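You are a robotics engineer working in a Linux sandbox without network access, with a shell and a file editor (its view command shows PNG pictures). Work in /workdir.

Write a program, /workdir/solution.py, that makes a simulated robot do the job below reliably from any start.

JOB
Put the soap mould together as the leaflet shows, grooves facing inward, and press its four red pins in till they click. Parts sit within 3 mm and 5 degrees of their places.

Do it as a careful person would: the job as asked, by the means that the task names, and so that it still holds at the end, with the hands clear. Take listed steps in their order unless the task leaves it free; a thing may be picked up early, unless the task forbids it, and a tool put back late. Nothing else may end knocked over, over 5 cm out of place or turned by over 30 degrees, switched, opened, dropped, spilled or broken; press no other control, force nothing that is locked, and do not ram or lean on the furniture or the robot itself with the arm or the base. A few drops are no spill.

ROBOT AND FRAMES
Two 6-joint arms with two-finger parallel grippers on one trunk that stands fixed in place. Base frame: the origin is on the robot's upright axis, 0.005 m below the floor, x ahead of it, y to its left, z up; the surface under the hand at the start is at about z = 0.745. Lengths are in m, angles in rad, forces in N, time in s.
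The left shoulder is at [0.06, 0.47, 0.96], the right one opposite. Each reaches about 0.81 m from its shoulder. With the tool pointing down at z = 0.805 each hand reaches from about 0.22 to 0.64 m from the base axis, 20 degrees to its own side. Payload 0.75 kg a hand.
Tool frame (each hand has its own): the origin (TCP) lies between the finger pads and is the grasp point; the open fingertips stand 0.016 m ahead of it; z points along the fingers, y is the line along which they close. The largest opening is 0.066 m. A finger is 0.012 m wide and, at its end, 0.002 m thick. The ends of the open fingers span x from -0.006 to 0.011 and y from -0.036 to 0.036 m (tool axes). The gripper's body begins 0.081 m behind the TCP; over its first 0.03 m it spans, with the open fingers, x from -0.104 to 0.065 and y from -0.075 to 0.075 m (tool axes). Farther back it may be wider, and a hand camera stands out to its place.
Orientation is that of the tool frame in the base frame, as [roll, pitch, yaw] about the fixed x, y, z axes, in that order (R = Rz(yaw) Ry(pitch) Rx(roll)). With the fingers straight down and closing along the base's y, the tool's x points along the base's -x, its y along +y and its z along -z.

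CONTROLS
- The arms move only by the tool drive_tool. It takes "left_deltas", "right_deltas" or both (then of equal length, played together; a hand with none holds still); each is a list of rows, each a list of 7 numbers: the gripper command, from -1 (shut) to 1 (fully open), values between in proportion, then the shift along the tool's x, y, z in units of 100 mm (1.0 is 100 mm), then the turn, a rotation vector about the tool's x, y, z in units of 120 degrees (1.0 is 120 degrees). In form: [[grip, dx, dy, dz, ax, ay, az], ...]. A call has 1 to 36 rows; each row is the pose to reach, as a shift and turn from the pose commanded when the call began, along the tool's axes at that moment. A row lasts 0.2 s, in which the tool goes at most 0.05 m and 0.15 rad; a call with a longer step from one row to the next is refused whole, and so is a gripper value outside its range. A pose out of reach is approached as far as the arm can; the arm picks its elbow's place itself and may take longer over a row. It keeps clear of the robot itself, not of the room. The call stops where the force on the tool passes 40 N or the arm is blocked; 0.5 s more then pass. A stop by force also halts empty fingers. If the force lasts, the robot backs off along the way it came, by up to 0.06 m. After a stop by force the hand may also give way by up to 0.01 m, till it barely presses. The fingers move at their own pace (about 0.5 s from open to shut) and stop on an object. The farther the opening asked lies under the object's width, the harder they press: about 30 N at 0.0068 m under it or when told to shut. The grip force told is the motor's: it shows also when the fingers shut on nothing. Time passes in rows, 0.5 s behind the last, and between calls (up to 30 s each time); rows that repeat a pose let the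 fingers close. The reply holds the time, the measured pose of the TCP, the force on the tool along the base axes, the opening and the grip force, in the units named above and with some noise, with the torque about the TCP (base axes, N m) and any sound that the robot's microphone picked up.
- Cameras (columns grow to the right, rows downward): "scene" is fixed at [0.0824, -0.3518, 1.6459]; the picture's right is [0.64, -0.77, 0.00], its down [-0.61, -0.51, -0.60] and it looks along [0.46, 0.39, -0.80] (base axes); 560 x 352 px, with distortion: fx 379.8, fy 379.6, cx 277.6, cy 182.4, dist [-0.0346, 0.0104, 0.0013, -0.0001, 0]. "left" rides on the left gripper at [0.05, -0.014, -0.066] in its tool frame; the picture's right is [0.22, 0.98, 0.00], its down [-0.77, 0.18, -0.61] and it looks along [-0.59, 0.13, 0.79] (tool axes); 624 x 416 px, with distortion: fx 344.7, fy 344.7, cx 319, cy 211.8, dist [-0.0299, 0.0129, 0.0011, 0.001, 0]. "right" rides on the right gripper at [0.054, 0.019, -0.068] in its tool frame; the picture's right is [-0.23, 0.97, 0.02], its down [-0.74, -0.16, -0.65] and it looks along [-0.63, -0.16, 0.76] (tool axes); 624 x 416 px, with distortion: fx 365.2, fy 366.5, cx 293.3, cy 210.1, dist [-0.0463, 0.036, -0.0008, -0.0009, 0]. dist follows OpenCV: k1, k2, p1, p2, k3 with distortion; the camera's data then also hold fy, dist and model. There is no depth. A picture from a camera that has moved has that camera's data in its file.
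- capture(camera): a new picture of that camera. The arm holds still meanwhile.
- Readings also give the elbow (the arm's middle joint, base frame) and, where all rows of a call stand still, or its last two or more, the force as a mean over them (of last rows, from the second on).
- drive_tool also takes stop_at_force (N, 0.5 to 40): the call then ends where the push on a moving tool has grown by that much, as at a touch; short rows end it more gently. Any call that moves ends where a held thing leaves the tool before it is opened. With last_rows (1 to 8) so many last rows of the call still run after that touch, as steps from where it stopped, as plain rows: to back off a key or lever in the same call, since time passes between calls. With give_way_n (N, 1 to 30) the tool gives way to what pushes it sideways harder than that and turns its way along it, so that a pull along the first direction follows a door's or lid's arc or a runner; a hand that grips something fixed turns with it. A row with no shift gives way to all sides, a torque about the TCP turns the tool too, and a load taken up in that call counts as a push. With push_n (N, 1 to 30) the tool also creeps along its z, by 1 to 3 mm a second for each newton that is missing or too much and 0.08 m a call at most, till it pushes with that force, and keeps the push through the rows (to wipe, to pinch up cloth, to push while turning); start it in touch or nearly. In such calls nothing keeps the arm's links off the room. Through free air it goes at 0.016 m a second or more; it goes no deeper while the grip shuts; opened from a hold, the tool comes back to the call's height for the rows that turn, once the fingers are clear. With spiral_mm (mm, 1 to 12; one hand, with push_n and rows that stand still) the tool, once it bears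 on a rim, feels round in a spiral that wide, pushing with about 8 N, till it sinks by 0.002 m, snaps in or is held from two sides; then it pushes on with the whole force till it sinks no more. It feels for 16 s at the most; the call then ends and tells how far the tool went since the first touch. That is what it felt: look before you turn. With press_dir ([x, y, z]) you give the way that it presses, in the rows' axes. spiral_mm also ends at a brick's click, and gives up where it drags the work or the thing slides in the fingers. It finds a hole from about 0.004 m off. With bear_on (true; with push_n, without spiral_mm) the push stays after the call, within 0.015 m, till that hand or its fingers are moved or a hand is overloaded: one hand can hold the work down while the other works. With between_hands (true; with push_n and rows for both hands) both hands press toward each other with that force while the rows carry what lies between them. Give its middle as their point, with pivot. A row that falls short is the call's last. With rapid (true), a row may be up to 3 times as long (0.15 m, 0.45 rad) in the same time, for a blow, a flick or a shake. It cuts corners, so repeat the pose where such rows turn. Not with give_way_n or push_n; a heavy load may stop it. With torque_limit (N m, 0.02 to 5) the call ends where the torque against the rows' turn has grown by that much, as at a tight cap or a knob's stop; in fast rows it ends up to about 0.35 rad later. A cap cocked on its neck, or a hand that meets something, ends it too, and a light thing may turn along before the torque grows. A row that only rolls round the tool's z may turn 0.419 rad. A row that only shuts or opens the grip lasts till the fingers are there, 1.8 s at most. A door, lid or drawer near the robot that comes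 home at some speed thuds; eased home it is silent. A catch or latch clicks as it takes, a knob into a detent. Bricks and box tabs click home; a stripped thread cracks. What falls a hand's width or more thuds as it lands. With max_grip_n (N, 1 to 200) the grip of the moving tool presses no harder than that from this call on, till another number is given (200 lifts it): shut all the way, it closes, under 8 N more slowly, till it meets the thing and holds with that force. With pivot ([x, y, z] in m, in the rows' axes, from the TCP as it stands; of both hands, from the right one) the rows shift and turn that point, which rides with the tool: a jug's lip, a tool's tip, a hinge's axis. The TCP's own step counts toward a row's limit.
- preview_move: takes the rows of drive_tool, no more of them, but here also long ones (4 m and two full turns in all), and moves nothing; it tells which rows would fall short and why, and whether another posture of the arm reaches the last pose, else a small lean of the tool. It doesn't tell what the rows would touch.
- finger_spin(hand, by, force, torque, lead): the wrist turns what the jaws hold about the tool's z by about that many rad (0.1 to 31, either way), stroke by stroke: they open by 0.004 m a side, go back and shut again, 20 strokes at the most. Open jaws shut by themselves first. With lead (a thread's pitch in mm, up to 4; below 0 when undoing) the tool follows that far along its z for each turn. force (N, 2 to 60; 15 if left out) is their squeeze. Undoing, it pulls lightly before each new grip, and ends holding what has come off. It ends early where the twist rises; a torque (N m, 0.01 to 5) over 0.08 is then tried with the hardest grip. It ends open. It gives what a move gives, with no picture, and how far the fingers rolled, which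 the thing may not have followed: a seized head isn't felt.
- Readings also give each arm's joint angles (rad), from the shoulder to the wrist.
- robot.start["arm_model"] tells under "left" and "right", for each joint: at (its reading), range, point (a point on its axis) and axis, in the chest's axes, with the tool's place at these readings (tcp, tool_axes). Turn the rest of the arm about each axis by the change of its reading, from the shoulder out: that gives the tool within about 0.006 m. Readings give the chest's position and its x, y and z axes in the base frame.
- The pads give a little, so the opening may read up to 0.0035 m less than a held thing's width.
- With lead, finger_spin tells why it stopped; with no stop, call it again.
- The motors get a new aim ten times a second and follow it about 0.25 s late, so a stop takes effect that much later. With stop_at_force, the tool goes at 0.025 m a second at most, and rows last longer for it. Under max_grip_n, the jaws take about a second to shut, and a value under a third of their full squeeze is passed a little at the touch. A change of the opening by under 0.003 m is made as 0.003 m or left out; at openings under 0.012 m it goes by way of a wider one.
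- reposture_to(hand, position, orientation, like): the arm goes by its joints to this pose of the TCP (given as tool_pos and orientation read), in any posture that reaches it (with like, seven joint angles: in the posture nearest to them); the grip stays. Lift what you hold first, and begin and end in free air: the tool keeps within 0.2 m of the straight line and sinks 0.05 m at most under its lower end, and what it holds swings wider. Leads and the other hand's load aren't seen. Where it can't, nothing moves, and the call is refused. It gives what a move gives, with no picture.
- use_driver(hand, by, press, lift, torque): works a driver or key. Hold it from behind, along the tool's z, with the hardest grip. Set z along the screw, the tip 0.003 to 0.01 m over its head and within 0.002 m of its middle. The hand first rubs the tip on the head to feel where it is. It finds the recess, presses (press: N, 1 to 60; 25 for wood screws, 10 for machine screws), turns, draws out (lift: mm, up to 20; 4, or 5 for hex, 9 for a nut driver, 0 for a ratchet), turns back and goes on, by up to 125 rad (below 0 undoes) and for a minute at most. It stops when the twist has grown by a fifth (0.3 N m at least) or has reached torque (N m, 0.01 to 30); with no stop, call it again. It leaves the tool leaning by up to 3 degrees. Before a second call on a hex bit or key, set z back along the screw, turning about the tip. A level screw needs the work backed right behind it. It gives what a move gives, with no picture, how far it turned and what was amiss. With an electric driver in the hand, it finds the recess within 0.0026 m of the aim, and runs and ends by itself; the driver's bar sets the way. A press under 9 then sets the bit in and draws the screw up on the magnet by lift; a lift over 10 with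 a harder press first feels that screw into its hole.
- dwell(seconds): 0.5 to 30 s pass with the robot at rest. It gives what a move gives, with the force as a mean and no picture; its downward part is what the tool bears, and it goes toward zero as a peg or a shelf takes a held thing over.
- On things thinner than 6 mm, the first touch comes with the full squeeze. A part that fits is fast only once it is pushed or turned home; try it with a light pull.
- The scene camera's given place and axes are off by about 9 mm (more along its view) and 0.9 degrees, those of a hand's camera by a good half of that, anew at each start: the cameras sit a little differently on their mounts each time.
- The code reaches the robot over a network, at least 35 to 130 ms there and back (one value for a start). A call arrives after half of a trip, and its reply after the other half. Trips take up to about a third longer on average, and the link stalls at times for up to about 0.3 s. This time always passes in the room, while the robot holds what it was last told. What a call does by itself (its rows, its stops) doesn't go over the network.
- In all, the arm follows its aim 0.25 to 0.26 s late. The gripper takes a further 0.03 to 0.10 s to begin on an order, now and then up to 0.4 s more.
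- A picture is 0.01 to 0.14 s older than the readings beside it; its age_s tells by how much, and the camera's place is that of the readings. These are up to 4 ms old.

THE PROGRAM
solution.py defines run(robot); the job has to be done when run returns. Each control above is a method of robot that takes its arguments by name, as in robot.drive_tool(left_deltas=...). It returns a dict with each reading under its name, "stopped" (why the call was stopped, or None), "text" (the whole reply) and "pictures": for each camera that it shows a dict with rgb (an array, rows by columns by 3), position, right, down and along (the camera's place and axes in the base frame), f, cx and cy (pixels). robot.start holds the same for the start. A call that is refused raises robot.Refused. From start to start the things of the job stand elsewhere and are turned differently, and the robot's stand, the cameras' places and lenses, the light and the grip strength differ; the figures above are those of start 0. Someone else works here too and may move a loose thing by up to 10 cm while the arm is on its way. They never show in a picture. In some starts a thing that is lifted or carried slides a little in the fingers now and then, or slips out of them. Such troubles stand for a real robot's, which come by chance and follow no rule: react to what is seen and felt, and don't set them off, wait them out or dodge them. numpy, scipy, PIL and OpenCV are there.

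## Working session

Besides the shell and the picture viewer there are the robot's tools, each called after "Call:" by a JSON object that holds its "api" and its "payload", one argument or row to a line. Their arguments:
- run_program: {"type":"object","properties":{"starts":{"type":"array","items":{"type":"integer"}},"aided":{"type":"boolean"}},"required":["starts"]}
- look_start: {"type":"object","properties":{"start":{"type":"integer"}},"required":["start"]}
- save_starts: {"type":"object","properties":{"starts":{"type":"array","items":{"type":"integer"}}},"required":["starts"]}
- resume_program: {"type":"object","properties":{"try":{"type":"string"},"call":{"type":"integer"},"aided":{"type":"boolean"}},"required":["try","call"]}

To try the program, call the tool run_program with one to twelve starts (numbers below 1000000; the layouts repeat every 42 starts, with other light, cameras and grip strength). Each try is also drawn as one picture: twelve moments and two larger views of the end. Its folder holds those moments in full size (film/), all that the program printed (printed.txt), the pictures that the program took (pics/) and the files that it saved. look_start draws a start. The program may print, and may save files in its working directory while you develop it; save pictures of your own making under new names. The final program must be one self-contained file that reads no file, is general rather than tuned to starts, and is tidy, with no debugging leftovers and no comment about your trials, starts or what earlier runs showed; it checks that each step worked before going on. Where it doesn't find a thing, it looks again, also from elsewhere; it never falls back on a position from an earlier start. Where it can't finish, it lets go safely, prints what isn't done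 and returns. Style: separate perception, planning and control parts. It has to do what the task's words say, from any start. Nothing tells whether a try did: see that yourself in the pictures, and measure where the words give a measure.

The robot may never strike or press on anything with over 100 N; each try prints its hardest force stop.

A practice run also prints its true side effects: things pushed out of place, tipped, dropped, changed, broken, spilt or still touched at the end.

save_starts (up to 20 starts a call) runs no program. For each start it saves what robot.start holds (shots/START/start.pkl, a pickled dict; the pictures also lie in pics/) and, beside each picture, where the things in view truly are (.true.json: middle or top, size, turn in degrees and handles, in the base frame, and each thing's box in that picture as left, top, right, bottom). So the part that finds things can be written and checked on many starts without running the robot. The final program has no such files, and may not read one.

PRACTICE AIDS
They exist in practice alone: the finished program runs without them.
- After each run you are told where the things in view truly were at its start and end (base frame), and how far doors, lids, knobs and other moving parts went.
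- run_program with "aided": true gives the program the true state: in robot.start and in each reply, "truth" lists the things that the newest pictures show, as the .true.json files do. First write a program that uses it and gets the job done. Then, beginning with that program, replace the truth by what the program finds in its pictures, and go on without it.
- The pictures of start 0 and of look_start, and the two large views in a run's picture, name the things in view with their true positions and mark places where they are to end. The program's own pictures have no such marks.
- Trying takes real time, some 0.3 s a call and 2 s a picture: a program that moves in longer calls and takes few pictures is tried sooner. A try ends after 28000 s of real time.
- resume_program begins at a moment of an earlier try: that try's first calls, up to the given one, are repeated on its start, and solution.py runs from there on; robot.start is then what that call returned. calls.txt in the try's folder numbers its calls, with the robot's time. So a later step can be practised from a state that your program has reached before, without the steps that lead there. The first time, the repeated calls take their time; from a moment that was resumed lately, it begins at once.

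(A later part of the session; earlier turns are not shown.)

```bash
cd /workdir && cat src/i_* src/j_*
```

```text
# ==================================================================================================
# Control: driving the soft arms. A joint moves only once its command leads it by more than its
# friction; the force readings tell how much of that friction it bears.
# ==================================================================================================

ROW_SHIFT, ROW_TURN = 0.1, 120 * DEG  # the units of drive_tool
FREE_PACE, LOADED_PACE, SLOW_PACE = (0.042, 0.13), (0.036, 0.12), (0.012, 0.06)  # most in one row
JOINT_GRAIN = np.array([0.6, 0.8, 1.2, 1.5, 1.5, 1.5]) * 1e-3  # the least motion that shows
SAG = np.array([0, -10, 5, 2, -5, 0]) * 1e-3  # the lead that bears the arm's weight
STICTION = np.array([4.6, 36, 4.6, 2.5, 1.2, 2.5]) * 1e-3  # the shoulder's is per metre of reach
STIFFNESS = np.array([130, 300, 280, 60, 60, 40])  # N m per rad
EASE = np.array([0.6, 0.85, 0.4, 0, 0, 0])  # the share of its friction that an idle joint may bear
DRAG_DOWN, DRAG_UP, WALL_WEIGHT = 2.3, 4.1, 0.7  # N, as they show at the wrist


def read_joints(reading, side):
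    tcp = frame(Rotation.from_euler("xyz", reading[f"{side}_orientation"]).as_matrix(),
                np.subtract(reading[f"{side}_tool_pos"], SHOULDER[side]))
    return solve_joints(tcp)


def lead(joints, share):
    """By how much the command leads the joints when they bear these shares of their friction."""
    reach = length(link_frames(joints)[3][:2, 3])
    return SAG + share * STICTION * [1, reach, 1, 1, 1, 1]


class Driver:
    """Turns joint paths into rows for drive_tool, and keeps the arms' models up to date."""

    def __init__(self, robot):
        self.robot, self.arms = robot, []
        for side in SIDES:
            tool = shift(*SHOULDER[side]) @ link_frames(read_joints(robot.start, side))[-1]
            picture = robot.capture(camera=side)["pictures"][side]
            self.arms.append(Arm(side, inverse(tool) @ camera_pose(picture), picture))
        self.strain, self.push, self.clicks = {}, {}, 0
        self.take_in(robot.start)
        self.command = {arm: arm.joints for arm in self.arms}
        self.jaws = {arm: FULL_OPENING for arm in self.arms}

    def take_in(self, reading):
        self.reading = {key: value for key, value in reading.items() if key != "pictures"}  #DBG
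        self.clicks += "click" in reading.get("text", "").lower()
        for arm in self.arms:
            arm.joints, arm.opening = read_joints(reading, arm.side), reading[f"{arm.side}_opening"]
            wrist = apply(arm.tool(), [0, 0, -WRIST_TO_TCP])
            wrench = np.r_[reading[f"{arm.side}_ft_force"], reading[f"{arm.side}_wrist_torque"]]
            torques = -arm.jacobian(wrist).T @ wrench
            self.push[arm] = torques[1] / length(wrist[:2] - arm.mount[:2, 3]) - DRAG_DOWN
            self.strain[arm] = torques / [0.15, 1, 0.8, 0.08, 0.08, 0.08]
            self.strain[arm][1] = 1 + 2 * self.push[arm] / (DRAG_DOWN + DRAG_UP)
            if arm.load:
                arm.load.pose = arm.tool() @ arm.hold
                self.push[arm] += WALL_WEIGHT * ("wall" in arm.load.kind)

    def capture(self, arm=None):
        name = arm.side if arm else "scene"
        return View(self.robot.capture(camera=name)["pictures"][name], self.arms, arm)

    def send(self, arm, commands):
        """Plays joint commands, one to a row; tells whether all of them ran."""
        start, stopped = arm.joints, False
        for first in range(0, len(commands), 36):
            batch = np.array(commands[first:first + 36])
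            moves = inverse(link_frames(self.command[arm])[-1]) @ link_frames(batch)[-1]
            rows = offset(moves, np.eye(4)) / np.repeat([ROW_SHIFT, ROW_TURN], 3)
            grip = np.full(len(rows), np.clip(2 * self.jaws[arm] / FULL_OPENING - 1, -1, 1))
            reply = self.robot.drive_tool(**{f"{arm.side}_deltas": np.c_[grip, rows].tolist()})
            self.take_in(reply)
            self.command[arm], stopped = batch[-1], bool(reply["stopped"])
            if stopped:
                break
        if stopped or self.push[arm] < 1.5:
            self.correct_command(arm, arm.joints[0] - start[0], 1.0 if stopped else 0.6)
        for hand in self.arms:
            if hand.load and hand.opening < EMPTY_OPENING:
                raise Setback(f"the {hand.load.kind} slipped out of the {hand.side} hand")
        return not stopped

    def correct_command(self, arm, waist_motion, gain):
        """The motors' aim drifts, so the record of it is drawn toward what the readings imply."""
        share = np.clip(self.strain[arm], [-1, -1.8, -1.5, -1, -1, -1], 1.1)
        share[0] = np.clip((self.command[arm] - arm.joints - SAG)[0] / STICTION[0], -1, 1)
        if abs(waist_motion) > 2 * JOINT_GRAIN[0]:
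            share[0] = np.sign(waist_motion)
        implied = arm.joints + lead(arm.joints, share)
        self.command[arm] = self.command[arm] + gain * (implied - self.command[arm])

    @staticmethod
    def rows(commands, pace, fewest=1):
        """Thins a path of joint commands out to as few rows as the pace allows."""
        commands = joint_path(commands, 0.008 / fewest)
        poses = link_frames(commands)[-1]
        steps = offset(poses[1:], poses[:-1])
        time = np.r_[0, np.cumsum(np.maximum(length(steps[:, :3]) / pace[0], length(steps[:, 3:]) / pace[1]))]
        count = max(int(time[-1]) + 1, fewest)
        return [*commands[np.searchsorted(time, np.arange(1, count) * time[-1] / count)], commands[-1]]

    def transit(self, arm, way):
        rows = self.rows([self.command[arm], *way[1:] + SAG], LOADED_PACE if arm.load else FREE_PACE)
        if not self.send(arm, rows + rows[-1:]) or travel(arm.joints, way[-1]) > 0.25:
            raise Setback(f"the {arm.side} arm was stopped on its way")

    def glide(self, arm, goal, pace=SLOW_PACE, wiggle=0.0):
        """Takes the tool along a straight line; with a wiggle slowly, the wrist swaying by that angle."""
        twist = offset(goal, arm.tool())
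        count = int(max(length(twist[:3]) / 0.002, length(twist[3:]) / 0.01)) + 2
        path = arm.solve(nudge(arm.tool(), np.linspace(0, twist, count)[1:]))
        if joint_margin(path).min() < min(joint_margin(arm.joints) - 0.02, -0.08):
            raise Setback(f"the {arm.side} arm cannot reach that far")
        commands, reached = [self.command[arm]], arm.joints
        for joints in path:
            moving = np.abs(joints - reached) > JOINT_GRAIN
            commands.append(np.where(moving, joints + lead(joints, np.sign(joints - reached)), commands[-1]))
            reached = np.where(moving, joints, reached)
        rows = self.rows(commands[1:], pace, 28 if wiggle else 1) if count > 2 else []
        if wiggle and rows:
            phase = np.arange(1, len(rows) + 1)[:, None]
            sway = wiggle * np.sin(phase * [1.05, 0.8, 0.5]) * np.minimum((len(rows) - phase) / 4, 1)
            wrist = np.linalg.solve(arm.jacobian(np.zeros(3))[3:, 3:], sway.T).T
            rows = list(rows + np.c_[np.zeros_like(wrist), wrist])
        return self.send(arm, self.rows(commands[:2], FREE_PACE) + rows)

    def trim(self, arm, points, misses, weights):
        """Makes up small misses of points that ride with the tool, by those joints that do it best.

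        Each joint that is moved, and more so one that is reversed, adds an error of its own.
        """
        start, options = arm.joints, []
        slopes = np.vstack([weight @ arm.jacobian(point)[:3] for point, weight in zip(points, weights)])
        wanted = np.concatenate([weight @ miss for miss, weight in zip(misses, weights)])
        present, width = self.command[arm] - start - SAG, lead(start, 1) - SAG
        for used in grid(*[(0, 1)] * 6):
            columns = slopes * used
            change = np.linalg.solve(columns.T @ columns + np.eye(6) / 0.1 ** 2, columns.T @ wanted)
            scatter = JOINT_GRAIN ** 2 + 1.5e-4 * np.abs(np.sign(change) * width - present)
            options.append((np.sum((columns @ change - wanted) ** 2) + (columns ** 2 @ scatter).sum(), change))
        change = min(options, key=lambda option: option[0])[1]
        at_ease = np.clip(present, -EASE * width, EASE * width)
        command = start + SAG + np.where(change != 0, change + np.sign(change) * width, at_ease)
        self.send(arm, self.rows([self.command[arm], command], FREE_PACE))
        note("   trim", change * 1e3, (arm.joints - start) * 1e3, self.push[arm])  #DBG

    def settle(self, arm, goal, marks, tolerances, riding=np.eye(4), tries=5):
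        """Trims a frame that rides with the tool to a goal, till its marks are within tolerances."""
        weights = goal[:3, :3].T / np.array(tolerances)[..., None]
        for attempt in range(tries + 1):
            points = apply(arm.tool() @ riding, marks)
            misses = apply(goal, marks) - points
            note("  settle", misses[:2] @ goal[:3, :3] / MM)  #DBG
            if np.abs(weights @ misses[..., None]).max() < 1 + 0.5 * attempt / max(tries, 1):
                return True
            if attempt == tries or self.push[arm] > 2.5:
                return False
            self.trim(arm, points, misses, weights)

    def press(self, arm, point, force):
        """Leans a point that rides with the tool straight down, with about this force."""
        bend = -force * arm.jacobian(point)[2] / STIFFNESS
        command = arm.joints + bend + lead(arm.joints, np.clip(bend / 0.005, -1, 1))
        rows = self.rows([self.command[arm], command], (0.004, 0.02))
        return self.send(arm, rows + rows[-1:])

    def drag(self, arm, goal):
        """Commands a pose, however far the tool trails it."""
        return self.send(arm, self.rows([self.command[arm], arm.solve(goal) + SAG], (0.003, 0.02)))

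    def set_jaws(self, arm, opening, rows=2):
        self.jaws[arm] = opening
        self.send(arm, [self.command[arm]] * rows)
# ==================================================================================================
# Control: looking, picking and handing over
# ==================================================================================================

TIP_AND_PALM = np.array([[0, 0, 0.01], [0, 0, -0.05], [0.06, 0, 0.01]])  # marks to steer a hand by


class Skills:
    def __init__(self, driver, bench):
        self.driver, self.bench = driver, bench

    def go(self, arm, posture):
        """Takes an arm to a posture through free air, sending the other one to rest if need be."""
        other = self.bench.other(arm)
        crowded = gap_between(arm.balls(posture, loaded=True), other.balls()) < ELBOW_ROOM
        way = None if crowded and not other.load else plan_transit(self.bench, arm, posture)
        if way is None and not other.load and (away := plan_transit(self.bench, other, REST)) is not None:
            self.driver.transit(other, away)
            way = plan_transit(self.bench, arm, posture)
        if way is None:
            raise Setback(f"the {arm.side} arm finds no free way")
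        self.driver.transit(arm, way)

    def look(self, arm, target, distance, earlier=()):
        self.driver.jaws[arm] = FULL_OPENING
        self.go(arm, plan_look(self.bench, arm, target, distance, earlier))
        return self.driver.capture(arm)

    def reach(self, arm, goal, tolerance):
        """Takes the open hand straight to a pose, to within a tolerance across its fingers."""
        tolerances = np.array([[2, 1, 2], [9, 4, 9], [9, 3, 9]]) * tolerance
        if not self.driver.glide(arm, goal) or self.driver.push[arm] > 5:
            raise Setback(f"the {arm.side} hand met something")
        self.driver.settle(arm, goal, TIP_AND_PALM, tolerances, tries=3)

    def rise(self, arm, height=HOVER):
        self.driver.glide(arm, shift(z=height) @ arm.tool())

    def grip(self, arm, part, width):
        self.driver.set_jaws(arm, 0, rows=4)
        note(" grip", arm.opening / MM, width / MM, self.driver.reading[f"{arm.side}_gripper_force"])  #DBG
        if not max(width - 0.0055, EMPTY_OPENING) < arm.opening < width + 0.003:
            self.driver.set_jaws(arm, max(width, arm.opening) + 0.012)
            raise Setback(f"the {arm.side} hand missed the {part.kind}")
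        arm.load, arm.hold = part, inverse(arm.tool()) @ part.pose

    def release(self, arm, room):
        arm.load = None
        self.driver.set_jaws(arm, min(arm.opening + room, FULL_OPENING), rows=3)

    def pick(self, arm, part, grasp):
        driver, bench = self.driver, self.bench
        variant = pick_variants(part)[0][pick_costs(bench, arm, part, grasp[None]).argmin()]
        overview = self.look(arm, part.middle, 0.15 + 0.3 * part.size[0])
        if not track_part([overview], bench, part):
            raise Setback(f"the {part.kind} is not where it was")
        self.go(arm, arm.solve(shift(z=HOVER) @ part.pose @ variant @ grasp.poses))
        close_up = driver.capture(arm)
        if not track_part([overview, close_up], bench, part) or belied([close_up], bench, [part]):
            raise Setback(f"the {part.kind} has been moved")
        goal = part.pose @ variant @ grasp.poses
        driver.jaws[arm] = pick_openings(bench, part, goal[None], grasp.widths[None])[0][0]
        goal = shift(z=max(bench.table - lowest_tip(goal, driver.jaws[arm]) - 0.5 * MM, 0)) @ goal
        self.reach(arm, shift(z=0.03) @ goal, 1.2 * MM)
        self.reach(arm, goal, 0.8 * MM)
        self.grip(arm, part, grasp.widths)
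        arm.hold = arm.hold @ variant
        self.rise(arm, HOVER + 0.01)

    def hand_over(self, giver, grasp):
        driver, bench = self.driver, self.bench
        taker, part = bench.other(giver), giver.load
        driver.jaws[taker] = FULL_OPENING
        self.go(giver, giver.solve(plan_meeting(bench, giver, grasp) @ inverse(giver.hold)))
        self.go(taker, plan_watch(bench, taker, [giver.joints]))
        views = [driver.capture(taker), driver.capture(giver)]
        find_load(views, bench, giver, carried=True)
        self.go(taker, taker.solve(part.pose @ grasp.poses @ shift(z=-HOVER)))
        views.append(driver.capture(taker))
        found = find_load(views, bench, giver)
        keep("hold", views, part, bench.parts)  #DBG
        if not found:
            raise Setback(f"the {part.kind} cannot be made out in the {giver.side} hand")
        goal = part.pose @ grasp.poses
        driver.jaws[taker] = grasp.widths + 0.014
        try:
            self.reach(taker, goal @ shift(z=-0.03), 2 * MM)
            self.reach(taker, goal, 0.8 * MM)
            self.grip(taker, part, grasp.widths)
            self.release(giver, 0.018)
        finally:
            idle = giver if taker.load else taker
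            driver.glide(idle, idle.tool() @ shift(z=-HOVER), LOADED_PACE)

    def put_down(self, arm):
        driver, goal = self.driver, plan_put_down(self.bench, arm)
        self.go(arm, arm.solve(shift(z=HOVER + 0.02) @ goal))
        for height in np.arange(0.045, -0.011, -0.005):
            if not driver.glide(arm, shift(z=height) @ goal) or driver.push[arm] > 2.5:
                break
        self.release(arm, 0.02)
        self.rise(arm)

    def draw_base(self, arm, tool, hook, distance):
        """Hooks the shut fingers behind the liner and draws the base toward the robot."""
        driver, base = self.driver, self.bench.base
        way, fingers = -base.pose[:3, 1], finger_points(0, np.linspace(FINGERTIP, 0, 17)).reshape(-1, 3)
        low = apply(inverse(base.pose) @ tool, fingers) - hook
        slack = low[low[:, 2] < LINER[2] * MM, 1].min()
        driver.jaws[arm] = 0
        self.go(arm, arm.solve(shift(z=HOVER) @ tool))
        self.reach(arm, shift(z=0.01) @ tool, 1.5 * MM)
        driver.glide(arm, shift(z=-0.004) @ tool)
        for aim in np.arange(0.004, slack + distance + 0.04, 0.004):
            ran = driver.drag(arm, shift(*aim * way) @ shift(z=-0.008) @ tool)
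            moved = arm.tool()[:3, 3] - tool[:3, 3]
            note(" drag", aim / MM, moved @ base.pose[:3, :3] / MM, np.array(driver.reading[f"{arm.side}_ft_force"]))  #DBG
            if not ran or moved @ way > slack + distance - 0.003:
                break
        base.pose = drawn(base, hook, moved @ way - slack)
        self.rise(arm)


# ==================================================================================================
# Control: setting a part into its seat while the other hand's camera watches
# ==================================================================================================

STEP_DOWN = 0.008  # so little that a part which is caught bears only a few newtons


class Fitting:
    """One hand's work of setting its load into a seat."""

    def __init__(self, skills, arm, index):
        self.skills, self.driver, self.bench = skills, skills.driver, skills.bench
        self.arm, self.part, self.index = arm, arm.load, index
        self.gate, self.is_pin = GATES[self.part.kind] * MM * self.part.scale, self.part.kind == "pin"
        self.variant = self.choose_variant()

    def choose_variant(self):
        held = Grasps(inverse(self.arm.hold)[None], np.array([self.arm.opening + 0.002]), None)
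        costs = place_costs(self.bench, self.arm, self.part, self.index, held, 0.03)
        if not np.isfinite(costs.min()):
            raise Setback(f"the {self.part.kind} has slid too far in the fingers")
        return seat_variants(self.part)[0][costs.argmin()]

    def goal(self, height):
        """Where the part should be at a height over its seat; a pin draws the walls there with it."""
        place = self.bench.seat_pose if self.is_pin and height < 0.7 * self.gate else self.bench.berth
        return shift(z=height) @ place(self.part.kind, self.index) @ self.variant

    def height(self):
        """How far the highest of the part's leading points is over its place."""
        marks = self.part.marks[:-1]
        return (apply(self.part.pose, marks) - apply(self.goal(0), marks))[:, 2].max()

    def move_to(self, height, wiggle=0.0):
        self.driver.glide(self.arm, self.goal(height) @ inverse(self.arm.hold), wiggle=wiggle)

    def watch(self, carried=False):
        views = [self.driver.capture(arm) for arm in self.bench.arms]
        found = find_load(views, self.bench, self.arm, carried)
        keep("watch", views, self.part, self.bench.parts)  #DBG
        if not found:
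            raise Setback(f"the {self.part.kind} cannot be made out in the {self.arm.side} hand")
        track_mould(views, self.bench, self.arm)
        note(" AT", (apply(self.part.pose, self.part.marks) - apply(self.goal(0), self.part.marks)) @ self.goal(0)[:3, :3] / MM, "push", self.driver.push[self.arm])  #DBG
        keep("watch", views, self.part, self.bench.parts)  #DBG

    def approach(self):
        arm, watcher = self.arm, self.bench.other(self.arm)
        heights = self.gate + 0.004, 0, HOVER + 0.015
        postures = [arm.solve(self.goal(height) @ inverse(arm.hold)) for height in heights]
        self.skills.go(arm, postures[-1])
        self.driver.jaws[watcher] = FULL_OPENING
        self.skills.go(watcher, plan_watch(self.bench, watcher, postures))
        self.watch(carried=True)
        self.variant = self.choose_variant()
        self.move_to(self.gate + 0.012)
        self.watch()

    def line_up(self, height, leeway=1.8, tries=8):
        """Trims the part to its place at a height, give or take a leeway (in mm) up and down."""
        marks = self.part.marks
        tolerances = np.array([[0.6, 0.5, leeway]] * (len(marks) - 1) + [[2, 1.2, 9]]) * MM
        for _ in range(3):
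            self.driver.settle(self.arm, self.goal(height), marks, tolerances, self.arm.hold, tries)
            self.watch()
            if self.driver.settle(self.arm, self.goal(height), marks, 1.5 * tolerances, self.arm.hold, 0):
                break

    def sink(self, wiggle, home):
        """Lowers the part step by step till it is under a height, or is caught; tells which."""
        while (height := self.height()) > home:
            aim = height - STEP_DOWN if height > STEP_DOWN + 0.001 else -0.003
            self.move_to(aim, wiggle)
            self.watch()
            if self.height() > max(aim + 0.0035, home):
                return False
        return True

    def insert(self):
        height, home = self.gate + 0.003, 0.008 if self.is_pin else 0.0018
        for attempt in range(10):
            self.move_to(height)
            self.line_up(height)
            if self.sink(min(0.005 + 0.002 * attempt, 0.012), home):
                note("INSERTED", self.part.kind, self.index, "attempt", attempt)  #DBG
                return
            note("CAUGHT", self.part.kind, self.index, self.height() / MM)  #DBG
            checkpoint(self.skills.job, "caught")  #DBG
            height = self.height() + 0.003
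            self.move_to(height + 0.004)
            self.watch()
        raise Setback(f"the {self.part.kind} does not go in")

    def stand(self):
        """Stands a long wall beside the liner. Nothing guides it, so it is trimmed as it touches."""
        for attempt in range(5):
            aside = shift(y=-(1.2 + 0.4 * attempt) * MM) @ inverse(self.arm.hold)
            for height in (self.gate + 0.003, 0.001):
                self.driver.glide(self.arm, self.goal(height) @ aside)
            self.watch()
            if self.height() < 0.003:
                self.line_up(0.4 * MM, leeway=0.9, tries=16)
                if self.height() < 0.002:
                    return
        raise Setback("the long wall does not come down on the board")

    def click_in(self):
        clicks = self.driver.clicks
        for force in (8, 14, 20, 26, 32):
            self.driver.press(self.arm, self.part.middle, force)
            note(" press", force, self.driver.push[self.arm], self.height() / MM, np.array(self.driver.reading[f"{self.arm.side}_ft_force"]))  #DBG
            if self.driver.clicks > clicks:
                break
        self.driver.press(self.arm, self.part.middle, -1)

    def inspect(self):
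        """Measures where the part has come to rest, now that it has been let go."""
        part, bench = self.part, self.bench
        part.pose, part.seat, part.checked = part.pose @ inverse(self.variant), self.index, False
        views = [self.driver.capture(arm) for arm in bench.arms]
        follow(views, bench, [part], 0.004)
        result = track_mould(views, bench)
        note("PLACED", part.kind, self.index, result.quality(part), bench.misses(part) / MM)  #DBG
        keep("placed", views, part, bench.parts)  #DBG
        part.checked = True

    def perform(self):
        self.approach()
        checkpoint(self.skills.job, "over")  #DBG
        if self.part.kind == "long wall":
            self.stand()
        else:
            self.insert()
        if self.is_pin:
            self.click_in()
        self.skills.release(self.arm, 0.026 if self.part.kind == "long wall" else 0.014)
        self.skills.rise(self.arm)
        self.driver.set_jaws(self.arm, FULL_OPENING, rows=1)
        self.inspect()
```

```bash
cd /workdir && cat src/k_* src/g_*
```

```text
# ==================================================================================================
# The job
# ==================================================================================================

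NOMINAL_TABLE = 0.745
MOST_STEPS = 120
SURVEYS = (((0.28, 0.02), (0.34, 0.24), (0.56, 0.22), (0.47, 0.35), (0.6, 0.44), (0.38, 0.46)),
           ((0.36, 0.08), (0.22, 0.16), (0.26, 0.38), (0.5, 0.56), (0.7, 0.5), (0.68, 0.3), (0.45, 0.2)))


class Job:
    def __init__(self, robot):
        self.driver = Driver(robot)
        self.bench = Bench(self.driver.arms, NOMINAL_TABLE)
        self.skills = Skills(self.driver, self.bench)
        self.skills.job = self  #DBG

    def locate_base(self):
        bench, views = self.bench, [self.driver.capture()]
        for arm in bench.arms:
            self.skills.go(arm, REST)
        base = find_base(views + [self.driver.capture()], bench.table)
        for x, y in ((0.46, 0.06), (0.46, -0.06), (0.46, 0.2), (0.46, -0.2), (0.36, 0.01)):
            if base is None:
                arm = bench.arms[y < 0]
                base = find_base([self.skills.look(arm, np.array([x, y, bench.table]), 0.42)], bench.table)
                self.skills.go(arm, REST)
        if base is None:
            raise Setback("the mould's base is not to be seen")
        bench.base = base

    def calibrate_arms(self):
        bench, views = self.bench, []
        for arm in bench.arms:
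            for posture in plan_calibration(bench, arm, 11):
                self.skills.go(arm, posture)
                views.append(self.driver.capture(arm))
            self.skills.go(arm, REST)
        self.cal = calibrate(bench.arms, bench.base, views)
        bench.table = bench.base.pose[2, 3]
        bench.parts = [bench.base, find_leaflet(self.cal + [self.driver.capture()], bench)]

    def relocate_mould(self):
        bench, views = self.bench, []
        for distance, arm in itertools.product((0.36, 0.44), bench.arms):
            if not arm.load:
                views.append(self.skills.look(arm, bench.base.middle, distance, views))
                if len(views) > 1 and find_mould(views, bench):
                    return views
        raise Setback("the mould is not to be found")

    def take_stock(self, views):
        """Looks over the table for the loose things, and again from elsewhere if any are lacking."""
        bench = self.bench
        for targets in SURVEYS:
            for arm, sign in zip(bench.arms, (1, -1)):
                for x, y in targets:
                    views.append(self.skills.look(arm, np.array([x, sign * y, bench.table]), 0.35))
                self.skills.go(arm, REST)
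            self.survey = views  #DBG
            bench.outline = find_outline(views, bench.table)
            find_stock(views, bench)
            sure = all(part.quality > GOOD for part in bench.loose)
            if sure and not any(lacking(bench, kind) for kind in (*SEATS, "block")):
                break

    def draw_base_near(self):
        home = self.bench.base.pose
        for _ in range(3):
            plan = plan_draw(self.bench, home)
            if plan is None:
                break
            self.skills.draw_base(*plan)
            self.relocate_mould()

    def open_seats(self):
        taken = [(part.kind, part.seat) for part in self.bench.parts]
        return [(kind, k) for kind, seats in SEATS.items() for k in range(len(seats)) if (kind, k) not in taken]

    def advance(self):
        """Takes the next step toward filling one of the seats whose turn it is."""
        bench, skills, route = self.bench, self.skills, Route(np.inf)
        seats = self.open_seats()
        kind, loads = seats[0][0], [arm.load for arm in bench.arms if arm.load]
        for index in [index for each, index in seats if each == kind]:
            for part in loads or [part for part in bench.parts if part.kind == kind and part.seat is None]:
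                found = plan_route(bench, part, index, 2, route.cost)
                route = found if found.part else route
            if route.part and "long" in kind:
                break
        note("ROUTE", harness.rdesc(route))  #DBG
        if not route.part:
            raise Setback(f"no way to put in a {kind}")
        arm, grasp = route.holds[0]
        if not loads:
            skills.pick(arm, route.part, grasp)
        elif len(route.holds) > 1:
            skills.hand_over(arm, route.holds[1][1])
        else:
            Fitting(skills, arm, route.index).perform()

    def work(self):
        if self.bench.outline is None:
            self.locate_base()
            self.calibrate_arms()
            self.take_stock([])
            checkpoint(self, "survey")  #DBG
        self.cal = self.survey = None
        if len(self.bench.loose) == len(self.bench.parts) - 2:
            self.draw_base_near()
        for _ in range(MOST_STEPS):
            if not self.open_seats() or self.bench.setbacks > 1:
                break
            try:
                if self.bench.setbacks and self.upset:
                    self.recover()
                self.upset, before = False, len(self.open_seats())
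                self.advance()
                self.bench.setbacks *= len(self.open_seats()) >= before
                checkpoint(self, f"step{14 - len(self.open_seats())}")  #DBG
            except Setback as setback:
                print("Setback:", setback)
                note("SETBACK", setback)  #DBG
                self.upset = True
                self.bench.setbacks += 1
                checkpoint(self, "setback")  #DBG

    def recover(self):
        """Gets the hands clear after a setback, and looks at things anew."""
        bench, skills = self.bench, self.skills
        for arm in bench.arms:
            if arm.load and arm.opening < EMPTY_OPENING:
                bench.parts.remove(arm.load)
                arm.load = None
        for arm in bench.arms:
            if bench.clearance(*arm.balls(loaded=True)) < ELBOW_ROOM:
                skills.rise(arm)
        views = self.relocate_mould()
        if not any(arm.load for arm in bench.arms):
            self.take_stock(views)


def run(robot):
    Job(robot).work()
# ==================================================================================================
# Planning: ways through free air, and places to look from
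# ==================================================================================================

ELBOW_ROOM = 0.025  # kept from everything in free air
JOINT_PACE = np.array([1.6, 1.6, 1.3, 1.0, 1.0, 1.0])  # relative time that a radian takes


def travel(start, goal):
    return length((goal - start) * JOINT_PACE)


def gap_between(first, second):
    """The gap between two sets of balls, or between each pair of many."""
    (a, a_radii), (b, b_radii) = first, second
    squares = (a * a).sum(-1)[..., :, None] + (b * b).sum(-1)[..., None, :] - 2 * a @ b.swapaxes(-1, -2)
    return (np.sqrt(np.abs(squares)) - a_radii[:, None] - b_radii).min((-1, -2))


def room(bench, arm, joints):
    """The free room round an arm and its load in each of these postures."""
    balls = arm.balls(joints, loaded=True)
    aloft = (balls[0][..., 2] - balls[1]).min(-1) - bench.table - WALL_HEIGHT * MM  # over things unknown
    apart = gap_between(balls, bench.other(arm).balls(loaded=True))
    return np.minimum.reduce([bench.clearance(*balls), aloft, apart])


def joint_path(corners, step):
    legs = [np.linspace(a, b, int(travel(a, b) / step) + 2)[1:] for a, b in zip(corners, corners[1:])]
    return np.vstack([corners[0], *legs])


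def plan_transit(bench, arm, goal):
    """Postures by way of which the arm gets to the goal without touching anything, or None."""
    start, lift = arm.joints, np.array([0, -1, 0, 0, 0, 0])
    ends, vias = room(bench, arm, np.array([start, goal])), [[]]
    for amount in (0.08, 0.16, 0.3, 0.5):
        first, last = start + amount * lift, goal + amount * lift
        vias += [[first], [last], [(first + last) / 2], [first, last]]
        for waist in (start[0], goal[0], 0):
            vias.append([first, np.r_[waist, REST[1:3], (start + goal)[3:] / 2], last])
    scatter = np.random.default_rng(0).normal(size=(40, 6)) * [0.3, 0.3, 0.3, 0.6, 0.4, 0.6]
    vias += [[start + 0.1 * lift, (start + goal) / 2 + 0.3 * lift + s, goal + 0.1 * lift] for s in scatter]
    first, last = arm.solve(arm.tool(np.array([start, goal])) @ shift(z=-0.07))
    vias += [[first], [last], [first, last]] + [[first, REST + 1.5 * s, last] for s in scatter]
    ways = [np.array([start, *(np.clip(q, JOINT_LOW, JOINT_HIGH) for q in via), goal]) for via in vias]
    for way in sorted(ways, key=lambda way: travel(way[:-1], way[1:]).sum()):
        path = joint_path(way, 0.06)
        needed = np.minimum(ends[0] + 0.03 * travel(start, path), ends[1] + 0.03 * travel(path, goal))
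        if (room(bench, arm, path) > np.minimum(needed, ELBOW_ROOM) - 0.003).all():
            return way
    return None


def viewpoints(arm, target, distances, slants):
    """Postures from which the camera has the target in the part of its picture that is free."""
    bearings = [(distance, slant, azimuth) for distance in distances for slant in np.multiply(slants, DEG)
                for azimuth in np.linspace(0, 2 * np.pi, int(24 * np.sin(slant)) + 1, endpoint=False)]
    distance, slant, azimuth = np.array(bearings).T[..., None]
    cameras = (shift(*target) @ turn("z", azimuth) @ turn("y", slant + np.pi) @ shift(z=-distance)
               @ turn("z", np.arange(0, 360, 20) * DEG) @ turn("x", -0.25))
    joints = arm.solve(cameras.reshape(-1, 4, 4) @ inverse(arm.eye))
    return joints[joint_margin(joints) > 0.1]


def first_free(bench, arm, postures, others=()):
    """The first of these postures that has room, also when the other arm takes some other postures."""
    other, blocked = bench.other(arm), []
    for batch in np.array_split(postures, len(postures) // 40 + 1):
        x, y, _ = arm.tool(batch)[:, :3, 3].T
        free = (room(bench, arm, batch) > 1.2 * ELBOW_ROOM) & (x < 0.72) & (np.abs(y) < 0.6)
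        for joints in others:
            free &= gap_between(arm.balls(batch), other.balls(joints, loaded=True)) > ELBOW_ROOM
        for posture in batch[free]:
            if all(travel(posture, each) > 0.8 for each in blocked):
                if not other.load or plan_transit(bench, arm, posture) is not None:
                    return posture
                blocked.append(posture)
    raise Setback(f"the {arm.side} hand finds no place to look from")


def plan_look(bench, arm, target, distance, earlier=()):
    """A handy posture to look down on a target, from another direction than the earlier views."""
    postures = viewpoints(arm, target, (distance, 1.3 * distance), (0, 12, 24, 36, 48))
    sight = arm.camera(postures)[:, :3, 3] - target
    cost = 0.3 * travel(arm.joints, postures) - 3 * unit(sight)[:, 2] + 2 * length(sight) / distance
    for view in earlier:
        cost += 4 * np.maximum(0.55 - length(unit(sight) - unit(view.pose[:3, 3] - target)), 0)
    return first_free(bench, arm, postures[np.argsort(cost + 2 * bench.whim(len(cost)))])


def levers(points, pivot):
    """How each point moves (3 x 6) with a twist about the pivot."""
    return np.array([np.c_[np.eye(3), np.cross(point - pivot, np.eye(3))] for point in points])


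def plan_watch(bench, arm, others):
    """A posture from which to measure best where the other hand's load is.

    The other arm will take the given postures; the first of them is the one that matters most.
    """
    holder, lens = bench.other(arm), View(arm.picture, [arm], arm)
    part = Part(holder.load.kind, holder.tool(others[0]) @ holder.hold, holder.load.scale)
    rows = part.shape.outline(np.array([1.0, 0, 1]))
    rows = rows[np.linspace(0, len(rows) - 1, 36).astype(int)]
    points, tangents = apply(part.pose, rows[:, :3] * part.scale), rows[:, 3:6] @ part.pose[:3, :3].T
    postures = viewpoints(arm, part.middle, (0.15, 0.19, 0.24, 0.3, 0.38), (15, 30, 42, 54, 64, 73))
    cameras = arm.camera(postures)
    local, rays = apply(inverse(cameras), points), cameras[:, None, :3, 3] - points
    pixels, directions, distances = lens.pixels(local), unit(rays), length(rays)
    shows = np.all([lens.shows(pixels + step) for step in grid((-12, 12), (-12, 12))], 0)
    for centre, radius in zip(*holder.balls(others[0])):
        along = np.clip((directions * (centre - points)).sum(-1), 0, distances)
        shows &= length(points + along[..., None] * directions - centre) > radius
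    for k, point in enumerate(points):
        shows[:, k] &= cast_rays(point, directions[:, k], bench.resting)[0] > distances[:, k]
    normals = np.cross(tangents, directions) * (shows / (0.002 * distances))[..., None]
    slopes = np.einsum("nka,kai->nki", normals, levers(points, part.pose[:3, 3]))
    prior = hold_spread(holder.tool(others[0]), part)
    covariance = np.linalg.inv(slopes.swapaxes(1, 2) @ slopes + np.linalg.inv(prior))
    marks = levers(apply(part.pose, part.marks[:-1]), part.pose[:3, 3]) * [[1], [1], [0.6]]
    variance = np.einsum("mai,nij,maj->nm", marks, covariance, marks, optimize=True)
    edge_on = np.maximum(0.5 - np.abs(directions.mean(1) @ part.pose[:3, 1]), 0) * (part.kind != "pin")
    cost = np.sqrt(variance.max(1)) / MM + 0.025 * travel(arm.joints, postures) + edge_on - 0.4 * shows.mean(1)
    posture = first_free(bench, arm, postures[np.argsort(cost + 2 * bench.whim(len(cost)))], others)
    k = np.argmin(length(postures - posture)); note(" watcher", np.sqrt(variance[k].max()) / MM, shows[k].mean(), rays[k].mean(0) @ part.pose[:3, :3] / MM)  #DBG
    return posture


def plan_calibration(bench, arm, count):
    """Postures that show the base and together tell most about the arm's errors, in a handy order."""
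    middle = bench.base.middle
    postures = viewpoints(arm, middle, (0.2, 0.27, 0.36), (0, 15, 30, 45))
    centres, radii = arm.balls(postures)
    safe = (centres[..., 2] - radii).min(1) > bench.table + 0.11
    safe &= (apply(inverse(bench.base.pose), centres)[..., 1] + radii).max(1) < 0.1
    postures = postures[safe & (np.abs(postures[:, 3]) < 1.6)]
    postures = postures[room(bench, arm, postures) > 0.05]
    errors, cameras = arm.errors, arm.camera(postures)
    changed = [motion @ cameras for motion in (*shift(*0.03 * np.eye(3)), turn("z", 0.03))]
    changed.append(frame(cameras[:, :3, :3], middle + 1.03 * (cameras[:, :3, 3] - middle)))
    for change in np.diag(ERROR_SPREAD):
        arm.set_errors(errors + change)
        changed.append(arm.camera(postures))
    arm.set_errors(errors)
    slopes = [offset(poses, cameras) / np.repeat(CAMERA_SLACK, 3) for poses in changed]
    gains = np.einsum("ink,jnk,n->nij", slopes, slopes, 0.25 / length(cameras[:, :3, 3] - middle))
    known, chosen = np.eye(len(slopes)), []
    for _ in range(count):
        worth = np.linalg.slogdet(known + gains)[1]
        worth[chosen] = -np.inf
        chosen.append(worth.argmax())
        known += gains[chosen[-1]]
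    chosen.sort(key=lambda k: postures[k, 5])
    trip = [postures[chosen.pop(0)]]
    while chosen:
        trip.append(postures[chosen.pop(travel(trip[-1], postures[chosen]).argmin())])
    return trip
```

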